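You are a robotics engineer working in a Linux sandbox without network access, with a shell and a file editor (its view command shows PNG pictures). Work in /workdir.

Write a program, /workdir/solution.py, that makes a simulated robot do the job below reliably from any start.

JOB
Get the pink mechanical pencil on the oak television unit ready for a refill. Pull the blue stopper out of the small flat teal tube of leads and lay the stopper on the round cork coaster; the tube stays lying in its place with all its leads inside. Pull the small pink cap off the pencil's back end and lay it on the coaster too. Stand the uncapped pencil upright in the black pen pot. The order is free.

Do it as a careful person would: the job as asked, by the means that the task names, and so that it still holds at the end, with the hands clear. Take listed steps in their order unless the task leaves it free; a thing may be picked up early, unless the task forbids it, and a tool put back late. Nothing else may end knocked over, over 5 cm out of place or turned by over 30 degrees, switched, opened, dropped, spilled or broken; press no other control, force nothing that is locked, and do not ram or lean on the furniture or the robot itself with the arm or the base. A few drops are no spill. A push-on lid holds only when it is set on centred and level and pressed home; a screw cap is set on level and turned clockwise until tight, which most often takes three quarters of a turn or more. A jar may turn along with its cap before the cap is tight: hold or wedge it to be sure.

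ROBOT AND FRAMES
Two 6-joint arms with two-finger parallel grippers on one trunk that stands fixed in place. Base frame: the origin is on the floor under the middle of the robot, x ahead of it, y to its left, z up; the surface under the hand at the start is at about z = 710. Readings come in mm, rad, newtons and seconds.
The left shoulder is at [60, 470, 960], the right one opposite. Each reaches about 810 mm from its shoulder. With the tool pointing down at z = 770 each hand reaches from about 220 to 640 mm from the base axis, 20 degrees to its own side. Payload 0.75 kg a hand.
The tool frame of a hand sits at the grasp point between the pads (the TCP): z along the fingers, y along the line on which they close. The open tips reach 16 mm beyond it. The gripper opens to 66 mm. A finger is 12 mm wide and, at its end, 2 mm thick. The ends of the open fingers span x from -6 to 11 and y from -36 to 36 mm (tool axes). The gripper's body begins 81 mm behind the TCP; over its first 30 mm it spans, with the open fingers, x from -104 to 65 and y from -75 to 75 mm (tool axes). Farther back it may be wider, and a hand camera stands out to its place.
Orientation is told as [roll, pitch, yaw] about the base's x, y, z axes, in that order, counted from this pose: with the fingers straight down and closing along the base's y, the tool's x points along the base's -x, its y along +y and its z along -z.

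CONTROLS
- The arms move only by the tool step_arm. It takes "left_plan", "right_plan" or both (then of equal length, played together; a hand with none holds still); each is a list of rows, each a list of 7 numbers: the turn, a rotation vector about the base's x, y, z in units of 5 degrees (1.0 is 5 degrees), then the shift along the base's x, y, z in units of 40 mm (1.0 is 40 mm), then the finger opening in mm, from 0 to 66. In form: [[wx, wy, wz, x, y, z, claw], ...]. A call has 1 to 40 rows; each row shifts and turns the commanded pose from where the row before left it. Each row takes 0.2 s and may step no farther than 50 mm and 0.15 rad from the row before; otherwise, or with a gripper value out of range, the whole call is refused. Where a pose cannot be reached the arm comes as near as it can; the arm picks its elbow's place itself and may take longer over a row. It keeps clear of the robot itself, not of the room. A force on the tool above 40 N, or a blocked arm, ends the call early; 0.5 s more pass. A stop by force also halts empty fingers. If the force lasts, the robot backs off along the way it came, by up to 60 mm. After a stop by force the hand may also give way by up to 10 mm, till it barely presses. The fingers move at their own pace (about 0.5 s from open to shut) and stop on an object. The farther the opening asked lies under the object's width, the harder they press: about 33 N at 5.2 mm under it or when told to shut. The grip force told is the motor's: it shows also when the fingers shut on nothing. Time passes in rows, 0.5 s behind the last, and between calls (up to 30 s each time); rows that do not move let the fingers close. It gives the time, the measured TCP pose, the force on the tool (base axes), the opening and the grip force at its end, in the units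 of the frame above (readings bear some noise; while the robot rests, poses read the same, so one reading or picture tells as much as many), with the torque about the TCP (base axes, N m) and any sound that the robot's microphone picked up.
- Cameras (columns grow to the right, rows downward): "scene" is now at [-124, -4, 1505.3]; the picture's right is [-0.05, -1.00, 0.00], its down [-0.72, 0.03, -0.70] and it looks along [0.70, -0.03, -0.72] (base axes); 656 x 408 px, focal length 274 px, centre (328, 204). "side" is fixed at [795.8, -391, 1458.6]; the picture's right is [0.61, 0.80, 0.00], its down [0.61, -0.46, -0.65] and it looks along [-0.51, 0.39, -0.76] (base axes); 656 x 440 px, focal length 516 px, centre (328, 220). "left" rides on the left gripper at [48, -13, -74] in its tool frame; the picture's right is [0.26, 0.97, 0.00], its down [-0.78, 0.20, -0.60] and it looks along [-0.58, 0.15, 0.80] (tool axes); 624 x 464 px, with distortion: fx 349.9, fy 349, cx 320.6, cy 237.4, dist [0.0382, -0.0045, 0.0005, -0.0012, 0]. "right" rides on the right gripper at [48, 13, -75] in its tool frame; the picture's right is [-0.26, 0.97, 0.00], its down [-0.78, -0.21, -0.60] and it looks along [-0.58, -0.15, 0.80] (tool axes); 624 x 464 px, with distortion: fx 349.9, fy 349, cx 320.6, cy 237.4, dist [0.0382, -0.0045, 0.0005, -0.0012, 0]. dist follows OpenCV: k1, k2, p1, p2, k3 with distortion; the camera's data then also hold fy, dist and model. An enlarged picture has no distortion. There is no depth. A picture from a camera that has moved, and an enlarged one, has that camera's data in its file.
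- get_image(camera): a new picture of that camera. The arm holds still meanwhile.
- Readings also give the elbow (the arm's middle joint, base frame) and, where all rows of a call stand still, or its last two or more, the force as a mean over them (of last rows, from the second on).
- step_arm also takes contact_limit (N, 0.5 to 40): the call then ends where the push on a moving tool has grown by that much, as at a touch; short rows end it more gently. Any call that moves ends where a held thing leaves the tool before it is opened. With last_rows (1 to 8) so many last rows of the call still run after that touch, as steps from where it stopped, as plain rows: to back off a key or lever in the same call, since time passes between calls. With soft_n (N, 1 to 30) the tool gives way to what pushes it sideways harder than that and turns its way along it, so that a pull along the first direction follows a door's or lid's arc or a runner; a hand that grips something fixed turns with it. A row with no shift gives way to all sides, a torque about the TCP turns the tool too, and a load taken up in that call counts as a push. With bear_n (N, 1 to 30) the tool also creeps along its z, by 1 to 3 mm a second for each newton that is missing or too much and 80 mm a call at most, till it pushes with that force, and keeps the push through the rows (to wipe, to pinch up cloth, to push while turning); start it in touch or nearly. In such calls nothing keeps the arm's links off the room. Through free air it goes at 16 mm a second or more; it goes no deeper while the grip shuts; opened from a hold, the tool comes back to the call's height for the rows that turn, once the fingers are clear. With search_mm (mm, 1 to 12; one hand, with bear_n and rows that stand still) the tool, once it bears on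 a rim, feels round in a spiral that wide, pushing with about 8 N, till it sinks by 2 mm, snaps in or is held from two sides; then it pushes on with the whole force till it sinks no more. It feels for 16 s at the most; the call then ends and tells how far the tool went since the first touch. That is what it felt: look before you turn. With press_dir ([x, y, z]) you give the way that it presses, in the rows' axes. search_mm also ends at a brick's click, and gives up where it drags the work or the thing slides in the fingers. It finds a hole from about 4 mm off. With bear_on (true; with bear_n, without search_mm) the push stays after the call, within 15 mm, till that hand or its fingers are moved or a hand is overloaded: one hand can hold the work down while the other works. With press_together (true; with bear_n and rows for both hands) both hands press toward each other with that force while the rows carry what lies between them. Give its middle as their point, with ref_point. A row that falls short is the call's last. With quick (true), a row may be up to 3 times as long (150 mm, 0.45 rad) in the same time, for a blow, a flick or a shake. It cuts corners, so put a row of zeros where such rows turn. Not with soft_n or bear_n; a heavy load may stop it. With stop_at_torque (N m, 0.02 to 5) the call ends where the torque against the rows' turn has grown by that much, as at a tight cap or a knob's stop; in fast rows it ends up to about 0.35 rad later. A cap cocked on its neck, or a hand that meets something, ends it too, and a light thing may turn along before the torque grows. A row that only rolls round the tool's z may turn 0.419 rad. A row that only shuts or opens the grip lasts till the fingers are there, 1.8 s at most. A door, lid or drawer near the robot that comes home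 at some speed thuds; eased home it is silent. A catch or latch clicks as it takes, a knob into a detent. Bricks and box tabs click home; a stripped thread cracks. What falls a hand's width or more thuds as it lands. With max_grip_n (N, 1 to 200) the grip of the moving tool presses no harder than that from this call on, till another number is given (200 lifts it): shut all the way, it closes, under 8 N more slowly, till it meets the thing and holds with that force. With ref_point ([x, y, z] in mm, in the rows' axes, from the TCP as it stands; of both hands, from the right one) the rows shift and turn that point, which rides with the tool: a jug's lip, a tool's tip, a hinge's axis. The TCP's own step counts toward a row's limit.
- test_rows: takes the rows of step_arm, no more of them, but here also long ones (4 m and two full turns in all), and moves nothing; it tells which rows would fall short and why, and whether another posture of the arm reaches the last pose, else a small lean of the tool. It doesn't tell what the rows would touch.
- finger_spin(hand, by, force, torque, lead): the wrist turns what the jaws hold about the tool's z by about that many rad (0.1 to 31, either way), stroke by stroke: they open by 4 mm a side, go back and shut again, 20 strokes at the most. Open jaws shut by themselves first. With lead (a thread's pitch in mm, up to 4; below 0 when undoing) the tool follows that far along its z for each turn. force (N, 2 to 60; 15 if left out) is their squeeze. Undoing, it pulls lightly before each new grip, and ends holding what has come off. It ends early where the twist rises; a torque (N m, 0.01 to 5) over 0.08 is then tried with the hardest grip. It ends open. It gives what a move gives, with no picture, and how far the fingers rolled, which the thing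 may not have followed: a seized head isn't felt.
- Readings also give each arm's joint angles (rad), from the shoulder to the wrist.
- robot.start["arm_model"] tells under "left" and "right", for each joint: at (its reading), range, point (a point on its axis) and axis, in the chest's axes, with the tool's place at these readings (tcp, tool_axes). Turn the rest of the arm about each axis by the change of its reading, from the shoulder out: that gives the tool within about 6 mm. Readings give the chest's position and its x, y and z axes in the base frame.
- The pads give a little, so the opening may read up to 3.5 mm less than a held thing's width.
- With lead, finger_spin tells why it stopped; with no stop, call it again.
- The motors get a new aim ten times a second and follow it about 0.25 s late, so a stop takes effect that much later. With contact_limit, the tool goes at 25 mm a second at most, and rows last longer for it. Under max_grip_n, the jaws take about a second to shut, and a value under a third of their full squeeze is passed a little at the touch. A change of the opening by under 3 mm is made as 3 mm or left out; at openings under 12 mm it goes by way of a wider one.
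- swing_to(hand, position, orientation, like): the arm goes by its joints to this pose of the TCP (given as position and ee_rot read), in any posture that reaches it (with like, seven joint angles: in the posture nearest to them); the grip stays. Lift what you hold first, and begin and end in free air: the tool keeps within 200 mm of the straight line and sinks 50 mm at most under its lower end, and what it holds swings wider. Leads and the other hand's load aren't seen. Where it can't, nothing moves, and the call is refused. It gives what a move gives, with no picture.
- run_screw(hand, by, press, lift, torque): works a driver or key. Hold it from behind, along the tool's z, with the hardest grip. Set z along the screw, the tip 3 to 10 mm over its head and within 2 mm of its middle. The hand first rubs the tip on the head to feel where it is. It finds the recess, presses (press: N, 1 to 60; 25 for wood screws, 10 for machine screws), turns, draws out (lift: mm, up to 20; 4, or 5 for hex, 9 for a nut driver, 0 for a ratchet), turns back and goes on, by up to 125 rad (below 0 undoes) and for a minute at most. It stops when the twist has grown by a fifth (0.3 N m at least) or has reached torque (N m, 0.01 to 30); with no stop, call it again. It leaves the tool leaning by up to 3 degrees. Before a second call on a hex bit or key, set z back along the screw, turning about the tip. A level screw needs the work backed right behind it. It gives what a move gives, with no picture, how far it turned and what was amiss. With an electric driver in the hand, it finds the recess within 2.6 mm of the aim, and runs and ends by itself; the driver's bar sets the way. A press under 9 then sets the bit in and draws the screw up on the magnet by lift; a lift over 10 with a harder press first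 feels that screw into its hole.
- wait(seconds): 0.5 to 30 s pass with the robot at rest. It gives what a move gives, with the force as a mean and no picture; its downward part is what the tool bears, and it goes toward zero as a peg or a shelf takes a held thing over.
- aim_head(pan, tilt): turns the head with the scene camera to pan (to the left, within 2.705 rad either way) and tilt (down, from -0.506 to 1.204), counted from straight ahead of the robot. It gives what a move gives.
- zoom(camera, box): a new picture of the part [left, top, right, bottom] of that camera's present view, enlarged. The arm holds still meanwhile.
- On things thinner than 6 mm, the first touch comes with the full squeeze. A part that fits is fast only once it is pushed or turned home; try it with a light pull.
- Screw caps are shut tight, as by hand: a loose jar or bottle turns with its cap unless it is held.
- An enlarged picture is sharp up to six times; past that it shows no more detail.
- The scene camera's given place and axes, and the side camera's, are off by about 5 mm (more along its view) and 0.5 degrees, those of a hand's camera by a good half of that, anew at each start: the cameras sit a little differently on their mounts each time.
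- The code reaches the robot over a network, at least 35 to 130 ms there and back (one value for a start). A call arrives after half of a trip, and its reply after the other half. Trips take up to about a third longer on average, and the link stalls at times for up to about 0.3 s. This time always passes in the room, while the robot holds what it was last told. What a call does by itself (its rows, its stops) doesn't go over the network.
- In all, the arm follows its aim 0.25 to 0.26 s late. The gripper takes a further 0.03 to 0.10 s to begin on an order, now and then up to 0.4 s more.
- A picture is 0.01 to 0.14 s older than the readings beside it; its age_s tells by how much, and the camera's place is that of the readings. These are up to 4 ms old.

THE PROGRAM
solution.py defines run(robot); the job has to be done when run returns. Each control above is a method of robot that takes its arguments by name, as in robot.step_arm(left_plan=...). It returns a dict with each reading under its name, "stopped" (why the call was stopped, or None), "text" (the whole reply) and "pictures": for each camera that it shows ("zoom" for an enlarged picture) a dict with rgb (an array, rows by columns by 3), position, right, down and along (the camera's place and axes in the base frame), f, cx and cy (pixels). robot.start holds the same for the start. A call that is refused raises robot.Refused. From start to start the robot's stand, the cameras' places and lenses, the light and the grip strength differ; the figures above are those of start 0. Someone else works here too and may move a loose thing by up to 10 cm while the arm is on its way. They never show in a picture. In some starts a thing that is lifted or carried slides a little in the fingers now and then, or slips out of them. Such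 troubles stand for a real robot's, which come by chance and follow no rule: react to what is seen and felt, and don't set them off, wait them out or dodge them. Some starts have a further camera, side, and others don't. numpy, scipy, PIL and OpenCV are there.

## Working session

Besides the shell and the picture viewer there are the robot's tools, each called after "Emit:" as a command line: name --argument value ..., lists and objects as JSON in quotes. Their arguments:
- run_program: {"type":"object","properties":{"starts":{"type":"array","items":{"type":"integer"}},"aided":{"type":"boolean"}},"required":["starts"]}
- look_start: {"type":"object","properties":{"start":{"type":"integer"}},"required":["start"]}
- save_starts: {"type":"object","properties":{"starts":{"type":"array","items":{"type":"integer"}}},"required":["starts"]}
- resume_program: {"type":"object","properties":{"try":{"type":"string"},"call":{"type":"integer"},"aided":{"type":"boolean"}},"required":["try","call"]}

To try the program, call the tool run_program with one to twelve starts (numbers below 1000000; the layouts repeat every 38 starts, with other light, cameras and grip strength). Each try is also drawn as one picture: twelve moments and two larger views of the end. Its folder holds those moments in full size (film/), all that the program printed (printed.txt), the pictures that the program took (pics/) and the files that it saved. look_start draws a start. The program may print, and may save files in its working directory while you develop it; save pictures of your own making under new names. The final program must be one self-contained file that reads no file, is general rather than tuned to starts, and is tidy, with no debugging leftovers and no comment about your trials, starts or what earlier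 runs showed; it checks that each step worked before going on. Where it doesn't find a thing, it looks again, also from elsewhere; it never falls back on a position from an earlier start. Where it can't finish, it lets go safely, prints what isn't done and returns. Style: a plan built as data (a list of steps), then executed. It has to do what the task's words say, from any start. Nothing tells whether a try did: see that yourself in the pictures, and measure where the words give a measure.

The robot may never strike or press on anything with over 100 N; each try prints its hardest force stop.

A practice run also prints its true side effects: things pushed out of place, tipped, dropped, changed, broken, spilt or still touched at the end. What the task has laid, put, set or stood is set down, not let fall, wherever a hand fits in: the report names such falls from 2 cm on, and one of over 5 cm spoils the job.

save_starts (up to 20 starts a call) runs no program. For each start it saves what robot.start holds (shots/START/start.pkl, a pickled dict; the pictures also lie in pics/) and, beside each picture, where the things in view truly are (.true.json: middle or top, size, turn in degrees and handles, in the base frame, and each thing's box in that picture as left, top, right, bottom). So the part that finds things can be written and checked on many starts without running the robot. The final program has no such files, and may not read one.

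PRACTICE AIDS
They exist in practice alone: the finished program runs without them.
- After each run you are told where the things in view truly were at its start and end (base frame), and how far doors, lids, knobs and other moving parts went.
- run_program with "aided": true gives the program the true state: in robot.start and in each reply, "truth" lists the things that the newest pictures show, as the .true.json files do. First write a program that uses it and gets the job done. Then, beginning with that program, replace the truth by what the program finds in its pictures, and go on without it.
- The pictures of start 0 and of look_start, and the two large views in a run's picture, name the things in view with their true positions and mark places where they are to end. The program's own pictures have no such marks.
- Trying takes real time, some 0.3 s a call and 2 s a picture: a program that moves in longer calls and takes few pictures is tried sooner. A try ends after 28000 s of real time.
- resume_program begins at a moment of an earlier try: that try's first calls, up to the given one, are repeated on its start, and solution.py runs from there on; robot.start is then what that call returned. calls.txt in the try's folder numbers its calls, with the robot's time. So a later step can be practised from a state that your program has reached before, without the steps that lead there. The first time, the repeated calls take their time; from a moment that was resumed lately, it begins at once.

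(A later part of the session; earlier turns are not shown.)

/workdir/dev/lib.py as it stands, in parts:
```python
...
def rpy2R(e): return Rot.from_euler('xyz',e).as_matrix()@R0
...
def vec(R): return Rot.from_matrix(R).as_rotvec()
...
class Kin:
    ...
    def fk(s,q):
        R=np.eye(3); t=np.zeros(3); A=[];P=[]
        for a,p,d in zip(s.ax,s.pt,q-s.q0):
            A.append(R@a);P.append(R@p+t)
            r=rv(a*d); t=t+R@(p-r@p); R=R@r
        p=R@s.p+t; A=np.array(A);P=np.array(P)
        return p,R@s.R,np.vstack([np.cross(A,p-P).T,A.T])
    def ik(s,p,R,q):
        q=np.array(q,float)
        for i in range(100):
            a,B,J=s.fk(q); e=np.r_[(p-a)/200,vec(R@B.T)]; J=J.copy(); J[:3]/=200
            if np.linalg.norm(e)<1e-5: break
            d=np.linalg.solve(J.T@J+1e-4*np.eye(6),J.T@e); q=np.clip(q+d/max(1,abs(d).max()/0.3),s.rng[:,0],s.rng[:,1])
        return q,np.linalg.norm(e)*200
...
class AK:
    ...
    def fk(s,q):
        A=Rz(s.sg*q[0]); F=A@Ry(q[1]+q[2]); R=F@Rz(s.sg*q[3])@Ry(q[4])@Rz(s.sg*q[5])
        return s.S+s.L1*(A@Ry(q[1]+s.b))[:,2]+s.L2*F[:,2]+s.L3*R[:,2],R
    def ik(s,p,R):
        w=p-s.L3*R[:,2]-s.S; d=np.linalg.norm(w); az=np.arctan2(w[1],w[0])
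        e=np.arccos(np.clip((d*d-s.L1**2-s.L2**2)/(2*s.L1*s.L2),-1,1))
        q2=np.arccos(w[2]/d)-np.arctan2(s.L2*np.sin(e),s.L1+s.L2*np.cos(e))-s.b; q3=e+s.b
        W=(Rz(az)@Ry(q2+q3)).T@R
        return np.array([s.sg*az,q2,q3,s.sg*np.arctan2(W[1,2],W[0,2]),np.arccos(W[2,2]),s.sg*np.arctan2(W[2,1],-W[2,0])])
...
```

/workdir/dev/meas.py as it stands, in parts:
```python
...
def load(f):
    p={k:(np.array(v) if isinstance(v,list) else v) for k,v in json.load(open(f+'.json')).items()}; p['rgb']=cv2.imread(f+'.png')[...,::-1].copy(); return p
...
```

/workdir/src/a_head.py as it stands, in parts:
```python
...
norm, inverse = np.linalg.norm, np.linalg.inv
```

View /workdir/runs/010_start6/film.png

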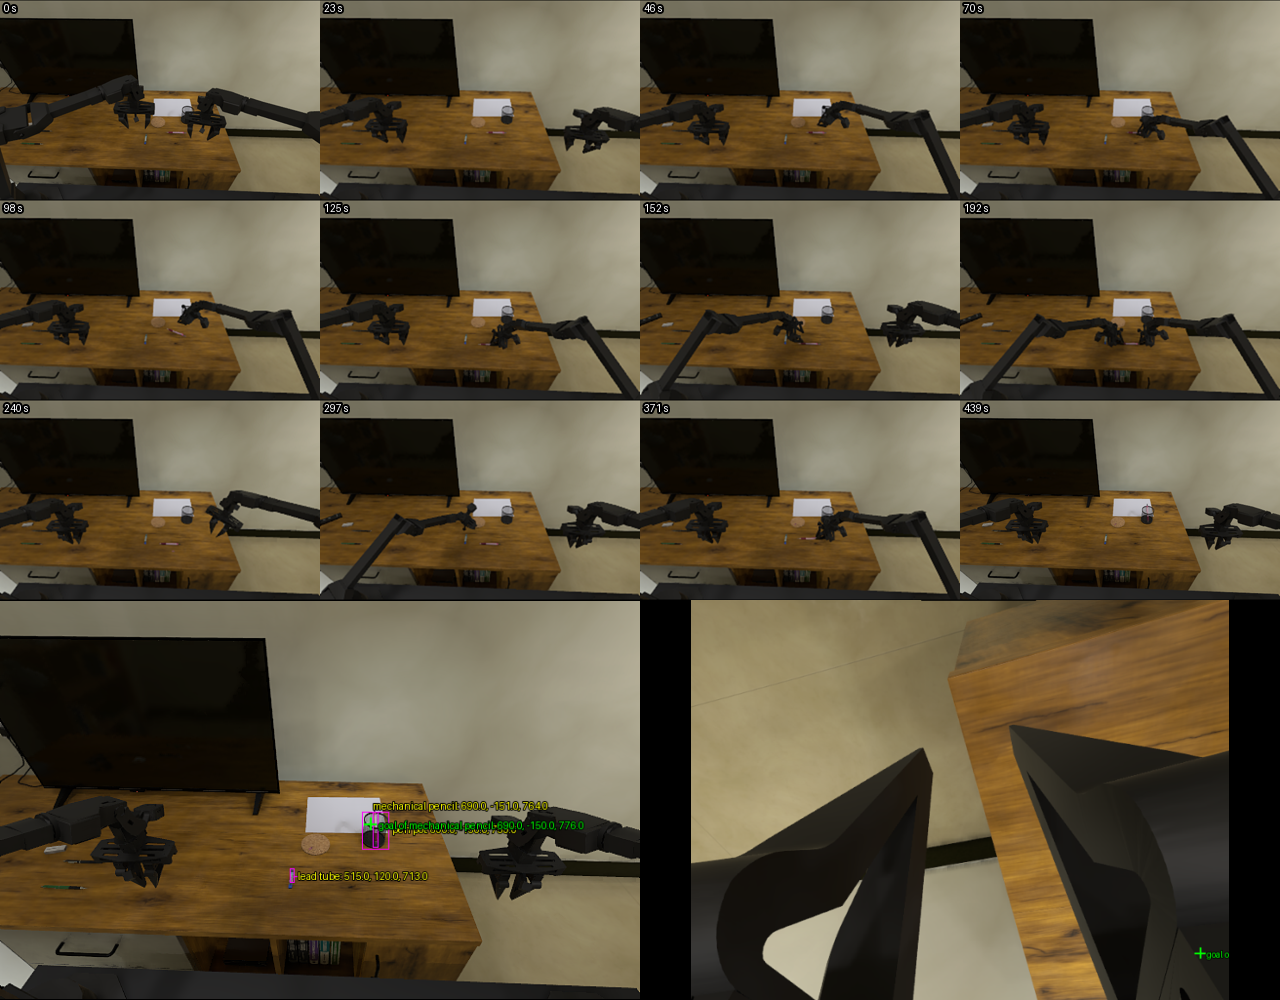

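```bash
cd /workdir; cat > /tmp/a.py <<'E'
import pickle,glob,numpy as np
np.set_printoptions(linewidth=200,suppress=True,precision=2)
exec(open('dev/lib.py').read())
for f in sorted(glob.glob('runs/00[5-8]_*/log.pkl')):
    L=pickle.load(open(f,'rb'))
    for h in ('left','right'):
        K=AK(L['start']['arm_model'][h],np.array(L['start']['chest position'])); X=[];Y=[];G=[];B=[]
        for e in L['log']:
            if e['kind']!='move' or e.get('h')!=h: continue
            r=e['r']; p,R=np.array(r[h+'_position']),rpy2R(r[h+'_ee_rot']); q=K.ik(p,R); qc=K.ik(*e['cmd'][h])
            J=np.array([np.r_[(K.fk(q+1e-5*u)[0]-p*0-K.fk(q)[0])/1e-5/1e3,vec(K.fk(q+1e-5*u)[1]@K.fk(q)[1].T)/1e-5] for u in np.eye(6)])
            Y.append(J@np.r_[r[h+'_contact_force'],r[h+'_torque']]); X.append(q-qc); G.append(J[:,2]); B.append(np.linalg.norm(r[h+'_contact_force'])*np.sin((q[2]-K.b)/2))
        if len(X)<4: continue
        X,Y,G=map(np.array,(X,Y,G)); out=''
        for j in (0,1,2,4):
            A=np.c_[X[:,j],G[:,j],np.ones(len(X))]; c=np.linalg.lstsq(A,Y[:,j],rcond=None)[0]; out+=' | k%.0f res%.2f max%.1f'%(c[0],(A@c-Y[:,j]).std(),abs(Y[:,j]).max())
        print(f[5:16],h[0],len(X),out,'Fsin %.1f'%max(B))
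E
python3 /tmp/a.py;  grep -A12 PULL runs/010_start6/trace.txt | cut -c1-230; grep -B8 -A14 STOPPED runs/010_start6/trace.txt | cut -c1-200;  grep -A40 "SET right pencil (7" runs/010_start6/trace.txt | cut -c1-200 | tail -22
```

```text
007_start0/ l 50  | k100 res0.98 max2.0 | k37 res1.01 max3.2 | k320 res1.79 max5.2 | k36 res1.98 max3.7 Fsin 13.2
007_start0/ r 93  | k7 res0.96 max2.1 | k38 res1.31 max4.9 | k434 res2.13 max5.9 | k277 res2.01 max4.3 Fsin 14.2
007_start8/ l 50  | k65 res0.94 max1.6 | k35 res1.01 max2.6 | k294 res1.99 max5.1 | k75 res1.93 max3.4 Fsin 12.2
007_start8/ r 93  | k20 res0.84 max1.6 | k59 res1.24 max5.5 | k239 res2.49 max5.3 | k227 res1.70 max4.7 Fsin 12.5
008_start11 l 7  | k-10 res0.20 max0.3 | k89 res1.52 max3.9 | k264 res1.79 max5.4 | k-141 res1.45 max3.3 Fsin 12.7
008_start11 r 6  | k61 res0.65 max1.8 | k116 res2.37 max5.1 | k285 res1.76 max6.1 | k-155 res1.82 max4.2 Fsin 12.8
008_start13 l 7  | k-38 res0.42 max0.7 | k109 res1.59 max4.2 | k214 res2.07 max5.6 | k-144 res1.25 max3.2 Fsin 11.9
008_start13 r 6  | k4 res0.56 max1.3 | k89 res2.02 max4.5 | k292 res2.03 max5.8 | k-113 res2.21 max4.6 Fsin 10.7
008_start28 l 7  | k-7 res0.18 max0.3 | k91 res1.80 max4.6 | k242 res1.47 max5.5 | k-154 res1.05 max3.3 Fsin 12.7
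008_start28 r 6  | k30 res0.43 max1.2 | k110 res2.58 max4.6 | k276 res2.33 max6.4 | k-72 res2.34 max4.6 Fsin 11.4
008_start3/ l 7  | k-20 res0.28 max0.7 | k117 res1.81 max4.7 | k238 res2.33 max5.9 | k-136 res1.44 max3.6 Fsin 12.8
008_start3/ r 6  | k11 res0.66 max1.7 | k99 res2.12 max5.0 | k339 res1.66 max5.9 | k-282 res1.67 max4.1 Fsin 11.7
008_start31 l 7  | k5 res0.27 max0.4 | k90 res1.86 max4.1 | k281 res2.17 max6.3 | k-160 res1.38 max3.6 Fsin 13.5
008_start31 r 6  | k28 res0.68 max1.5 | k95 res2.04 max4.5 | k312 res1.18 max5.8 | k-147 res1.93 max3.7 Fsin 10.7
008_start34 l 7  | k-31 res0.26 max0.8 | k92 res1.86 max4.4 | k201 res2.24 max5.7 | k-150 res1.26 max3.6 Fsin 13.0
008_start34 r 6  | k55 res0.46 max1.6 | k87 res1.97 max4.2 | k260 res2.21 max5.4 | k-66 res1.95 max3.6 Fsin 10.2
008_start6/ l 7  | k-26 res0.45 max1.1 | k54 res1.71 max3.9 | k220 res1.06 max5.5 | k-181 res1.16 max3.6 Fsin 12.2
008_start6/ r 6  | k40 res0.59 max1.7 | k109 res2.11 max4.5 | k329 res2.12 max5.5 | k-70 res2.33 max4.7 Fsin 10.1
008_start7/ l 7  | k-12 res0.35 max0.8 | k93 res1.95 max4.6 | k217 res2.00 max5.9 | k-144 res0.92 max3.3 Fsin 13.1
008_start7/ r 6  | k45 res0.36 max1.1 | k90 res1.56 max3.9 | k277 res1.20 max5.0 | k-95 res1.74 max3.5 Fsin 10.7
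#125 PULL pencil
#126    r n1 c (468.3,-100.0,713.4,90.5°) miss [-2.1  3.9 -0. ] [ 0.3  0.2 -0.1]° sag [  6   1  -1 -21   1  27] w21 F [-3  1  0] o 6.6 ('other', '(469.3,-4.8,714.8,-90.5°)', array([-2,  0,  0]), 9.8) t194
#127    r n1 c (466.0,-103.1,713.9,90.6°) miss [-4.5  5.8  0.5] [ 0.3  0.1 -0. ]° sag [  6   1  -1 -21   1  27] w21 F [ 4  7 -1] o 6.6 ('other', '(466.5,-7.6,715.3,-90.5°)', array([-1, -3, -1]), 9.8) t195
#128    r n1 c (464.3,-104.7,713.8,90.7°) miss [-6.2  9.2  0.4] [0.4 0.2 0.1]° sag [  6   1  -1 -21   1  27] w21 F [ 8 11  0] o 6.6 ('other', '(464.9,-9.2,715.5,-90.5°)', array([-2, -4, -1]), 9.8) t196
#129    r n1 c (463.1,-106.1,713.3,90.6°) miss [-7.5 12.8 -0.1] [ 0.5  0.1 -0. ]° sag [  6   1  -1 -21   1  27] w21 F [14 17  0] o 6.6 ('other', '(463.6,-10.8,715.7,-90.5°)', array([-2, -4,  0]), 9.8) t198
#130 TEXT heard: pop
#130    r n1 c (470.1,-122.9,713.5,90.9°) miss [-0.6  1.   0.1] [ 0.1 -0.1  0.2]° sag [  6   1  -1 -21   1  27] w21 F [4 2 0] o 6.6 ('other', '(469.2,-5.0,715.1,-90.6°)', array([ 0, -2,  0]), 9.8) t199
#131 claw l [ 9.8 13.3 16.8 21.8 26.8] -> 27.2 0.0 (470.1,-4.2,714.8,-90.6°)
#132    l n5 F (467.7,-2.7,729.8,-89.9°) miss [ -2.4   1.5 -10. ] [0.6 0.8 0.1]° sag [ -8  10  27  24 -15 -26] w17 F [-1  0 -4] o 27.2 ('other', '(469.8,-123.1,713.3,90.8°)', array([4, 2, 0]), 6.6) t204
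#133    l n8 F (468.4,-3.6,935.2,-90.8°) miss [ 0.7 -0.9  0.2] [-0.  -0.1 -0.8]° sag [ -7  21   7  22  -1 -15] w17 F [ 15 -13   1] o 27.2 ('other', '(469.8,-123.1,713.3,90.7°)', array([3, 1, 1]), 6.6) t206
#134    l n8 F (378.4,200.8,945.9,-140.6°) miss [-0.1 -0.2 10.8] [-1.4 -0.6  0.2]° sag [ 1 -3  8  6  4 -8] w17 F [ 6 -2  0] o 27.2 ('other', '(469.8,-123.1,713.3,90.7°)', array([2, 3, 0]), 6.6) t209
#135    l n7 F (300.5,377.1,940.1,179.8°) miss [ 0.5 -2.9  5.1] [-1.2 -0.  -0.2]° sag [  7 -11  -3 -15  15  10] w17 F [ 9 -4  3] o 27.2 ('other', '(469.8,-123.2,713.3,90.7°)', array([1, 1, 1]), 6.6) t212
#135 SET right pencil cap (420.0,-60.0,710.0,-90.0°) [ 75. 112. 111.  37.  75. 194.]
#38    r n1 F (558.5,-87.6,714.4,65.8°) miss [0.1 0.9 1.1] [ 0.1 -0.1  0. ]° sag [  8   5   2 -42  -3  49] w17 F [3 2 0] o 30.2 t64
#39 locate 0.76 (558.5,-77.4,710.0,-90.2°) moved (0.9,0.0,0.0,0.0°)
#40    r n1 F (555.1,-90.3,714.4,65.9°) miss [-3.3 -0.9 -5.9] [-0.5  0.5  0.3]° sag [  9   9   4 -48   1  51] w20 F [ 2  2 -1] o 29.6 t66
#41    r n1 F (558.5,-89.4,714.7,65.9°) miss [0.1 0.  1.4] [-0.2 -0.1  0.1]° sag [ 10   8   3 -55   2  55] w21 F [-5 -2  0] o 30.0 t67
#42    r n1 F (559.6,-88.7,714.5,65.7°) miss [1.2 0.7 1.2] [ 0.3 -0.1 -0.1]° sag [  9   8   1 -48   1  51] w21 F [-9 -3  0] o 30.2 t69
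#43    r n1 F (559.3,-89.0,714.4,65.5°) miss [0.9 0.5 1.1] [ 0.  -0.  -0.3]° sag [ 10   8  -1 -52   1  58] w21 F [ 2  3 -1] o 30.2 t70
#44    r n1 F (558.7,-89.2,714.5,65.8°) miss [0.3 0.2 1.2] [ 0.3 -0.1  0. ]° sag [  9   5   3 -42  -2  48] w21 F [14  8 -2] o 30.0 t71
#45 locate 0.78 (557.3,-76.6,710.0,-90.2°) moved (-0.8,-1.2,0.0,0.0°)
#46 STOPPED stopped in row 2 (right hand): the held thing left the tool; the commanded pose is now the measured one
#46 TEXT stopped in row 2 (right hand): the held thing left the tool; the commanded pose is now the measured one
#46 TROUBLE the right arm was stopped: stopped in row 2 (right hand): the held thing left the tool; the commanded pose is now the measured one
#47 claw r [12.3 15.8 19.3 24.3 29.3] -> 29.4 0.7 (558.9,-89.6,714.5,66.0°)
#48    r n5 F (556.4,-90.4,733.4,65.6°) miss [-2.6 -0.8 -6. ] [-0.2  0.6 -0.1]° sag [  9  13   5 -41  -3  51] w21 F [-5 -2 -1] o 29.2 t76
#49    r n8 F (559.1,-86.3,937.5,66.9°) miss [2.7 4.1 2.5] [ 0.3 -0.4  1.2]° sag [  9  34 -38 -32  18  33] w21 F [15 10  4] o 29.2 t79
#50    r n10 F (418.1,-239.4,942.9,129.4°) miss [-4.7  1.4  6.7] [ 1.8 -0.3 -0.2]° sag [  4   5 -11  -1   7  17] w21 F [-2 -2 -1] o 29.2 t82
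#51    r n9 F (299.3,-379.0,939.3,-179.4°) miss [-0.7  1.   4.3] [1.2 0.5 0.6]° sag [ -9  -1 -20  23  22 -16] w21 F [-3 -1 -1] o 29.2 t86
#55 SURVEY coaster(649.0,37.0,710.0,0.0°) pen pot(678.0,-164.0,710.0,0.0°) lead tube(510.1,109.5,710.0,179.5°) stopper(472.3,109.8,710.0,179.5°) pencil(563.9,-76.2,710.0,-116.6°) pencil cap(532.8,-138
#55 TRUTH lead tube[515.0, 120.0, 713.0] y-90 t90 mechanical pencil[577.0, -61.0, 716.0] y-26 t90 pen pot[690.0, -150.0, 759.0] y-90 t0 lead tube cap[480.0, 120.0, 713.0] y-90 t90 pencil cap[544.0, -1
#55 TAKE right pencil (563.9,-76.2,710.0,-116.6°) x12 f180 l34 [ 57. 127.  87.  54.  60. 209.]
#56    r n10 F (434.0,-226.0,927.5,120.9°) miss [ -1.8  -0.7 -11.8] [-1.5  0.6 -0.7]° sag [ 1 13 -8  0  7 10] w21 F [-5 -3 -5] o 29.2 t93
#57    r n9 F (561.5,-86.1,934.4,63.7°) miss [ 2.9  0.8 -4.9] [-1.2 -0.2 -0.2]° sag [  7  34 -37 -31  18  30] w21 F [4 2 0] o 29.2 t96
#58    r n4 F (555.6,-90.4,827.7,62.7°) miss [-3.  -3.5  4.4] [-0.2 -0.1 -0.8]° sag [  9   8  -3 -42   5  47] w21 F [-15  -9   0] o 29.2 t98
#60 claw r [66.] -> 66.0 0.0 (555.8,-90.3,828.1,62.9°)
```

```bash
cd /workdir && ls && cat build.sh && wc -l src/*.py dev/*.py && cat src/a_head.py src/b_things.py
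```

```text
build.sh
dev
pics
runs
shots
solution.py
src
start0
#!/bin/bash
cd /workdir
python3 - "$@" <<'P'
import glob,sys
s='\n\n\n'.join(open(f).read().strip('\n') for f in sorted(glob.glob('src/*.py')))+'\n'
if 'final' not in sys.argv: s+=open('dev/tail.py').read()
for a in sys.argv[1:]:
    if a.endswith('.py'): s+=open(a).read()
compile(s,'solution.py','exec'); open('solution.py','w').write(s); print(s.count('\n'),'lines')
P
   75 src/a_head.py
   45 src/b_things.py
  258 src/c_vision.py
  150 src/d_arm.py
   89 src/e_room.py
  368 src/f_job.py
   16 dev/a1.py
   53 dev/align.py
   19 dev/fit.py
   76 dev/lib.py
   22 dev/loc.py
   13 dev/meas.py
   34 dev/plan.py
   16 dev/ramp.py
   10 dev/sheet.py
   18 dev/summ.py
   69 dev/tail.py
   31 dev/tips.py
   32 dev/tv.py
   12 dev/v1.py
   26 dev/vw.py
 1432 total
"""Get a mechanical pencil ready for a refill, with two soft arms that read their own pose only roughly.

The head camera maps the table top. Each hand finds its true pose by matching the wood grain in its own
camera against that map, and lines up on a thing by fitting the thing's outline just before it grips.
Lengths are in mm and angles in rad. Poses are 4 x 4 matrices in the frame of the map.
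"""
from dataclasses import dataclass
from itertools import product

import cv2
import numpy as np
from scipy.spatial.transform import Rotation

TOP = 710.0
DEG = np.pi / 180


class Trouble(Exception):
    """A step did not work out; it may be tried again after a fresh look."""


# ---------------------------------------------------------------- poses

def shift(x=0.0, y=0.0, z=0.0):
    pose = np.eye(4)
    pose[:3, 3] = x, y, z
    return pose


def about_y(angle):
    c, s = np.cos(angle), np.sin(angle)
    return np.array([[c, 0, s, 0], [0, 1, 0, 0], [-s, 0, c, 0], [0, 0, 0, 1]])


def about_z(angle):
    c, s = np.cos(angle), np.sin(angle)
    return np.array([[c, -s, 0, 0], [s, c, 0, 0], [0, 0, 1, 0], [0, 0, 0, 1]])


def lying(x, y, heading=0.0, z=TOP):
    return shift(x, y, z) @ about_z(heading)


def heading_of(pose):
    return np.arctan2(pose[1, 0], pose[0, 0])


def wrap(angle):
    return (angle + np.pi) % (2 * np.pi) - np.pi


def apply(pose, points):
    return np.asarray(points) @ pose[:3, :3].T + pose[:3, 3]


def nudged(pose, twist):
    """The pose shifted by twist[:3] and turned about its own origin by twist[3:], in base axes."""
    moved = pose.copy()
    moved[:3, :3] = Rotation.from_rotvec(twist[3:]).as_matrix() @ pose[:3, :3]
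    moved[:3, 3] += twist[:3]
    return moved


def twist_between(start, end):
    return np.r_[end[:3, 3] - start[:3, 3], Rotation.from_matrix(end[:3, :3] @ start[:3, :3].T).as_rotvec()]


def distance(a, b):
    """Between the origins of two poses, seen from above."""
    return np.linalg.norm(a[:2, 3] - b[:2, 3])


norm, inverse = np.linalg.norm, np.linalg.inv


# ---------------------------------------------------------------- the things

def block(back, front, width, low, high):
    return np.array(list(product((back, front), (-width / 2, width / 2), (low, high))))


def rod(back, front, diameter, height):
    turn = np.arange(12) * np.pi / 6
    return np.array([(x, diameter / 2 * np.cos(a), height + diameter / 2 * np.sin(a))
                     for x in (back, front) for a in turn])


def row(back, front, radius):
    return tuple((x, 0, radius) for x in np.linspace(back + radius, front - radius, int((front - back) / 12) + 1))


@dataclass(frozen=True, eq=False)
class Thing:
    """Its origin is on the surface under its middle; x runs along it, toward the end that bears a cap."""
    name: str
    height: float
    footprint: tuple            # discs as (x, y, radius)
    parts: tuple = ()           # convex pieces as (colour, corners); the first one's colour is searched for
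    carry_at: tuple = (0.0,)    # where along x it may be picked up
    sides: int = 2              # from how many sides
    hold_at: float = 0.0        # where along x it is held against the pull on its cap
    seat: float = 0.0           # where along x the middle of its cap sits


TUBE = Thing("lead tube", 6.0, row(-32, 43, 6), carry_at=(-12, 0, 12), hold_at=-24, seat=37.8, parts=(
    ("teal", block(-15, -4.5, 9.5, 5.9, 6)), ("teal", block(-28.5, -15, 7, 2, 5)),
    ("white", block(-4.5, 23.5, 9.5, 5.9, 6)), ("teal", block(23.5, 32, 7, 2, 5))))
STOPPER = Thing("stopper", 6.0, ((0, 0, 7),), sides=4, parts=(("blue", block(-5.4, 5.4, 11.4, 0.2, 5.8)),))
PENCIL = Thing("pencil", 11.0, row(-64, 76, 5.5), carry_at=(-25, -5, 12), hold_at=-28, seat=69.5, parts=(
    ("pink", rod(-16.5, 49, 9.3, 5.3)), ("red", rod(-44.5, -16.5, 10.7, 5.4)), ("red", rod(49, 58.5, 9.8, 5.2))))
CAP = Thing("pencil cap", 8.0, row(-7, 7, 4), parts=(("pink", rod(-7, 6, 7.4, 4.6)),))
COASTER = Thing("coaster", 6.0, ((0, 0, 50),))
POT = Thing("pen pot", 98.0, tuple((38 * np.cos(a), 38 * np.sin(a), 3) for a in np.arange(20) * np.pi / 10))
CAP_OF = {TUBE: STOPPER, PENCIL: CAP}


def seated(body):
    """The parts of the body's cap, where they are while it is on."""
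    return tuple((colour, corners + (body.seat, 0, 0)) for colour, corners in CAP_OF[body].parts)
```

```bash
cd /workdir && cat src/c_vision.py
```

```text
# ---------------------------------------------------------------- seeing

MAP_X, MAP_Y = (260, 880), (-400, 400)      # the mapped part of the top, at 1 mm a cell


def blur(image, sigma):
    return cv2.GaussianBlur(image, (0, 0), sigma)


def ramp(value, low, high):
    return np.clip((value - low) / (high - low), 0, 1)


def shrunk(mask, size):
    return cv2.erode(mask.astype(np.uint8), np.ones((size, size), np.uint8)) > 0


def cells(xs, ys, z=TOP):
    return np.stack(np.broadcast_arrays(np.asarray(xs, float)[:, None], np.asarray(ys, float)[None], z), -1)


MAP_CELLS = cells(np.arange(*MAP_X), np.arange(*MAP_Y))


def woody(rgb):
    r, g, b = np.moveaxis(rgb.astype(np.float32), -1, 0)
    return (r > 1.08 * g) & (g > 1.3 * b) & (r > 45)


def red_gain(rgb):
    """The factor on red that brings oak, with or without glare on it, to a tint of zero."""
    r, g, b = rgb[woody(rgb)].astype(np.float32).T
    return float(np.median((1.76 * g - 0.76 * b) / r))


def colour_layers(rgb, gain):
    """For each colour, +1 where a pixel shows it, -1 where it doesn't, and 0 where the black robot hides it."""
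    r, g, b = np.moveaxis(blur(rgb.astype(np.float32), 0.7), -1, 0)
    oak = woody(rgb)
    r, level = r * gain, np.median(g[oak]) if oak.any() else 90.0
    r, g, b = r / level, g / level, b / level
    tint = (r - 1.76 * g + 0.76 * b) / (g + 0.12)
    pale = b / (g + 0.05)
    blue = ramp((b - np.maximum(r, g)) / (g + 0.3), 0.1, 0.3)
    warm = ramp(r - b, -0.05, 0.05) * ramp(r, 0.45, 0.6)
    red = ramp(tint, 0.6, 0.9) * warm
    pink = ramp(tint, 0.11, 0.2) * warm * ramp(pale, 0.6, 0.72) * (1 - red)
    teal = ramp(-tint, 0.1, 0.2) * ramp(g, 0.3, 0.42) * (1 - blue)
    plain = np.clip(1 - blue - red - pink - teal, 0, 1)
    white = plain * ramp(pale, 0.68, 0.8) * ramp(g, 0.85, 1.1)
    seen = np.maximum(ramp(r, 0.55, 0.75), 1 - plain)
    speckle = blur(np.abs(g - blur(g, 2.5)), 5) / blur(g, 5)
    cork = (ramp(blur(pale, 2), 0.44, 0.52) * ramp(blur(tint, 2), -0.02, 0.04) * ramp(speckle, 0.02, 0.035)
            * ramp(-blur(pale, 2), -0.85, -0.78) * seen)
    layers = {"blue": 2 * blue - seen, "red": 2 * red - seen, "pink": 2 * pink + red - seen,
              "teal": 2 * teal + 0.7 * white - seen, "white": 2 * white + 0.3 * teal - seen, "cork": 2 * cork - seen,
              "black": 1 - 2 * seen, "oak": plain * seen * (1 - white) * (1 - cork), "light": np.log(r + 0.1)}
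    return {name: layer.astype(np.float32) for name, layer in layers.items()}


def camera_pose(picture):
    pose = shift(*picture["position"])
    pose[:3, :3] = Rotation.from_matrix(np.column_stack([picture[k] for k in ("right", "down", "along")])).as_matrix()
    return pose


class View:
    """A picture, its colours and the pose of its camera."""

    def __init__(self, picture, gain):
        self.picture, self.pose, self.layers = picture, camera_pose(picture), colour_layers(picture["rgb"], gain)

    def project(self, points):
        """Columns and rows of points; those beside or behind the camera land far outside the picture."""
        p = self.picture
        x, y, z = np.moveaxis(apply(inverse(self.pose), points), -1, 0)
        x, y = (np.clip(v / np.maximum(z, 1.0), -2, 2) for v in (x, y))
        if p.get("dist") is not None:
            k1, k2, p1, p2, _ = p["dist"]
            rr = x * x + y * y
            stretch = 1 + k1 * rr + k2 * rr * rr
            x, y = (x * stretch + 2 * p1 * x * y + p2 * (rr + 2 * x * x),
                    y * stretch + 2 * p2 * x * y + p1 * (rr + 2 * y * y))
        return ((p["cx"] - 0.5 + p["f"] * x).astype(np.float32),
                (p["cy"] - 0.5 + p.get("fy", p["f"]) * y).astype(np.float32))

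    def sample(self, points, *names):
        """The layers at a grid of points, and last a mask of the points that the picture shows."""
        u, v = self.project(points)
        rows, columns = self.picture["rgb"].shape[:2]
        shown = (u > 1) & (u < columns - 2) & (v > 1) & (v < rows - 2)
        return [cv2.remap(self.layers[name], u, v, cv2.INTER_LINEAR) * shown for name in names] + [shown]

    def match(self, parts, poses):
        """For each pose, the colour evidence within the parts' outlines, as a share of their area.

        The evidence is summed along each outline by Green's theorem, from running sums of the picture's rows.
        """
        total, area = np.zeros(len(poses)), 1e-6
        usual = poses[len(poses) // 2]
        for colour, corners in parts:
            key = "sum of " + colour
            if key not in self.layers:
                layer = self.layers[colour].copy()
                layer[[0, -1]] = 0
                self.layers[key] = np.cumsum(layer, axis=1) - layer / 2
            flat = np.column_stack(self.project(apply(usual, corners)))
            ring = corners[cv2.convexHull(flat, returnPoints=False)[:, 0]]
            area += cv2.contourArea(cv2.convexHull(flat))
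            outline = np.vstack([np.linspace(a, b, int(norm(b - a) / 1.2) + 1, endpoint=False)
                                 for a, b in zip(ring, np.roll(ring, -1, axis=0))])
            u, v = self.project(outline @ poses[:, :3, :3].transpose(0, 2, 1) + poses[:, None, :3, 3])
            sums = cv2.remap(self.layers[key], u, v, cv2.INTER_LINEAR, borderMode=cv2.BORDER_REPLICATE)
            total += (sums * (np.roll(v, -1, axis=1) - np.roll(v, 1, axis=1))).sum(axis=1) / 2
        return total / area

    def fit(self, parts, place, spans):
        """The pose place(a, b, c) that matches best, with a, b and c searched within their spans; and its match."""
        grid = np.array(list(product(np.linspace(-1, 1, 7), repeat=3)))
        best, spans = np.zeros(3), np.array(spans, float)
        for _ in range(5):
            tried = best + grid * spans
            matches = self.match(parts, np.array([place(*values) for values in tried]))
            pick = np.argmax(matches - 1e-4 * norm(grid, axis=1))
            best, spans = tried[pick], spans * 0.42
        return place(*best), matches[pick]

    def locate(self, parts, guess, span=8.0, turn=12 * DEG):
        """Fits a lying thing near a guess."""
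        return self.fit(parts, lambda x, y, a: guess @ shift(x, y) @ about_z(a), (span, span, turn))

    def blobs(self, colour, z):
        """Patches of a colour on the top, the largest first, as poses that point along them, with their areas."""
        layer, _ = self.sample(MAP_CELLS + (0, 0, z - TOP), colour)
        mask = (layer > 0.3).astype(np.uint8)
        count, labels = cv2.connectedComponents(cv2.morphologyEx(mask, cv2.MORPH_CLOSE, np.ones((5, 5), np.uint8)))
        sizes = np.bincount(labels[mask > 0], minlength=count)
        found = []
        for label in np.argsort(-sizes)[:4]:
            if sizes[label] >= 20:
                points = MAP_CELLS[labels == label][:, :2]
                long_way = np.linalg.eigh(np.cov(points.T))[1][:, 1]
                found.append(lying(*points.mean(axis=0), np.arctan2(long_way[1], long_way[0])))
        return found

    def search(self, parts, turn=20 * DEG):
        """Fits of a lying thing, anywhere in the picture, as (pose, match)."""
        colour, corners = parts[0]
        x, _, z = corners.mean(axis=0)
        return [self.locate(parts, blob @ about_z(way) @ shift(-x), turn=turn)
                for blob in self.blobs(colour, TOP + z) for way in (0, np.pi)]


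def grain(light, mask, sigma):
    """The brightness pattern of about this size, from the masked cells alone."""
    weight = mask.astype(np.float32)
    fine, coarse = (blur(light * weight, s) / (blur(weight, s) + 1e-4) for s in (sigma, 4 * sigma))
    return fine - coarse


class TableMap:
    """The top seen from above, put together from the head camera's views."""

    def __init__(self, views):
        self.views = views
        self.light, self.oak, self.cork, self.black, self.shown = self.merged(TOP, "light", "oak", "cork", "black")

    def merged(self, z, *names):
        samples = [view.sample(MAP_CELLS + (0, 0, z - TOP), *names) for view in self.views]
        weights = [cv2.distanceTransform(sample[-1].astype(np.uint8), cv2.DIST_L2, 3) for sample in samples]
        total = sum(weights)
        return [sum(sample[i] * weight for sample, weight in zip(samples, weights)) / np.maximum(total, 1e-3)
                for i in range(len(names))] + [total > 0]

    @staticmethod
    def ringed(layer, inner, outer):
        """At each cell, the layer's mean over a ring around it."""
        radius = np.hypot(*np.mgrid[-outer:outer + 1, -outer:outer + 1])
        ring = ((radius >= inner) & (radius <= outer)).astype(np.float32)
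        return cv2.filter2D(layer, -1, ring / ring.sum(), borderType=cv2.BORDER_CONSTANT)

    @staticmethod
    def peak(score):
        cell = np.unravel_index(np.argmax(score), score.shape)
        return lying(*MAP_CELLS[cell][:2]), score[cell]

    def find_coaster(self):
        cork, _ = self.merged(TOP + 5, "cork")
        return self.peak((self.ringed(cork, 0, 49) - self.ringed(cork, 53, 62)) / 2)

    def find_pot(self):
        """A black floor under a black rim that stands out from what lies on both sides of it."""
        light, _ = self.merged(TOP + POT.height - 2, "light")
        rim = np.minimum(self.ringed(light, 30, 34), self.ringed(light, 43, 46)) - self.ringed(light, 37, 40)
        return self.peak(np.clip(self.ringed(self.black, 0, 38), 0, 1) * rim)

    def align(self, view, tip, sigmas):
        """Moves a hand's view until its grain matches the map's.

        Gives the fingertip pose that goes with it, the match, and the covariance of that pose.
        """
        mount = inverse(tip) @ view.pose
        eye = view.pose[:3, 3]
        near = norm(MAP_CELLS[::4, ::4] - eye, axis=2) < min(3.0 * (eye[2] - TOP), 420)
        rows, columns = np.nonzero(view.sample(MAP_CELLS[::4, ::4])[0] & near)
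        if len(rows) < 150:
            return tip, 0.0, None
        window = np.s_[4 * rows.min():4 * rows.max(), 4 * columns.min():4 * columns.max()]
        near = norm(MAP_CELLS[window] - eye, axis=2) < min(3.0 * (eye[2] - TOP), 420)
        for sigma in sigmas:
            step = 2 if sigma > 2 else 1
            points, mapped, usable, bare = (a[window][::step, ::step] for a in (
                MAP_CELLS, self.light, self.shown & (self.black < 0), self.oak > 0.6))
            for _ in range(5):
                light, oak, black, shown = view.sample(points, "light", "oak", "black")
                mask = shown & usable & near[::step, ::step] & (black < 0)
                mask = shrunk(mask if sigma > 3 else mask & bare & (oak > 0.6), 5)
                inner = shrunk(mask, 3)
                if inner.sum() * step ** 2 < 1500:
                    return tip, 0.0, None
                here, there = grain(light, mask, sigma / step), grain(mapped, mask, sigma / step)
                here *= there[inner].std() / here[inner].std()
                gx, gy = (slope[inner] for slope in np.gradient((here + there) / 2, step))
                ray = points[inner] - view.pose[:3, 3]
                slope = np.column_stack([gx, gy, -(gx * ray[:, 0] + gy * ray[:, 1]) / ray[:, 2]])
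                jacobian = np.hstack([slope, np.cross(points[inner] - tip[:3, 3], slope)])
                error = (here - there)[inner]
                weight = 1 / (1 + (error / (2 * error.std())) ** 2)
                normal = jacobian.T @ (jacobian * weight[:, None])
                damping = np.diag([1, 1, 1, 1e4, 1e4, 1e4]) * np.trace(normal[:3, :3]) * (1e-3 if sigma > 3 else 1e-5)
                tip = nudged(tip, np.linalg.solve(normal + damping, jacobian.T @ (error * weight)))
                view.pose = tip @ mount
        return tip, np.corrcoef(here[inner], there[inner])[0, 1], 150 * error.var() * inverse(normal + damping)


def fingertip_mount(views, mount, opening):
    """The camera's pose against the fingertips, corrected by where the fingers' corners show in these views."""
    xs, ys = np.arange(-12, 20, 0.1), np.arange(-9, 9, 0.1)
    corners, aims = [], []
    for side in (-1, 1):
        points = cells(xs, side * (opening / 2 + ys), 0.0)
        lights = []
        for view in views:
            view.pose = mount
            lights.append(np.exp(view.sample(points, "light")[0]))
        light = np.max(lights, axis=0)
        finger = light < (np.percentile(light, 5) + np.median(light[:, :20])) / 2
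        _, labels, stats, _ = cv2.connectedComponentsWithStats(finger.astype(np.uint8))
        finger = labels == 1 + np.argmax(stats[1:, cv2.CC_STAT_AREA])
        top = np.nonzero(finger.sum(axis=1) > 8)[0].max()
        inner = np.median(np.argmax(finger[max(top - 70, 0):max(top - 20, 1)], axis=1))
        corners.append((xs[top], side * (opening / 2 + ys[int(inner)]), 0.0))
        aims.append((4.8, side * opening / 2, 0.0))
    corners, aims, eye = np.array(corners), np.array(aims), mount[:3, 3]
    scale = opening / norm(corners[1] - corners[0])
    return shift(*(aims.mean(axis=0) - scale * (corners.mean(axis=0) - eye) - eye)) @ mount
```

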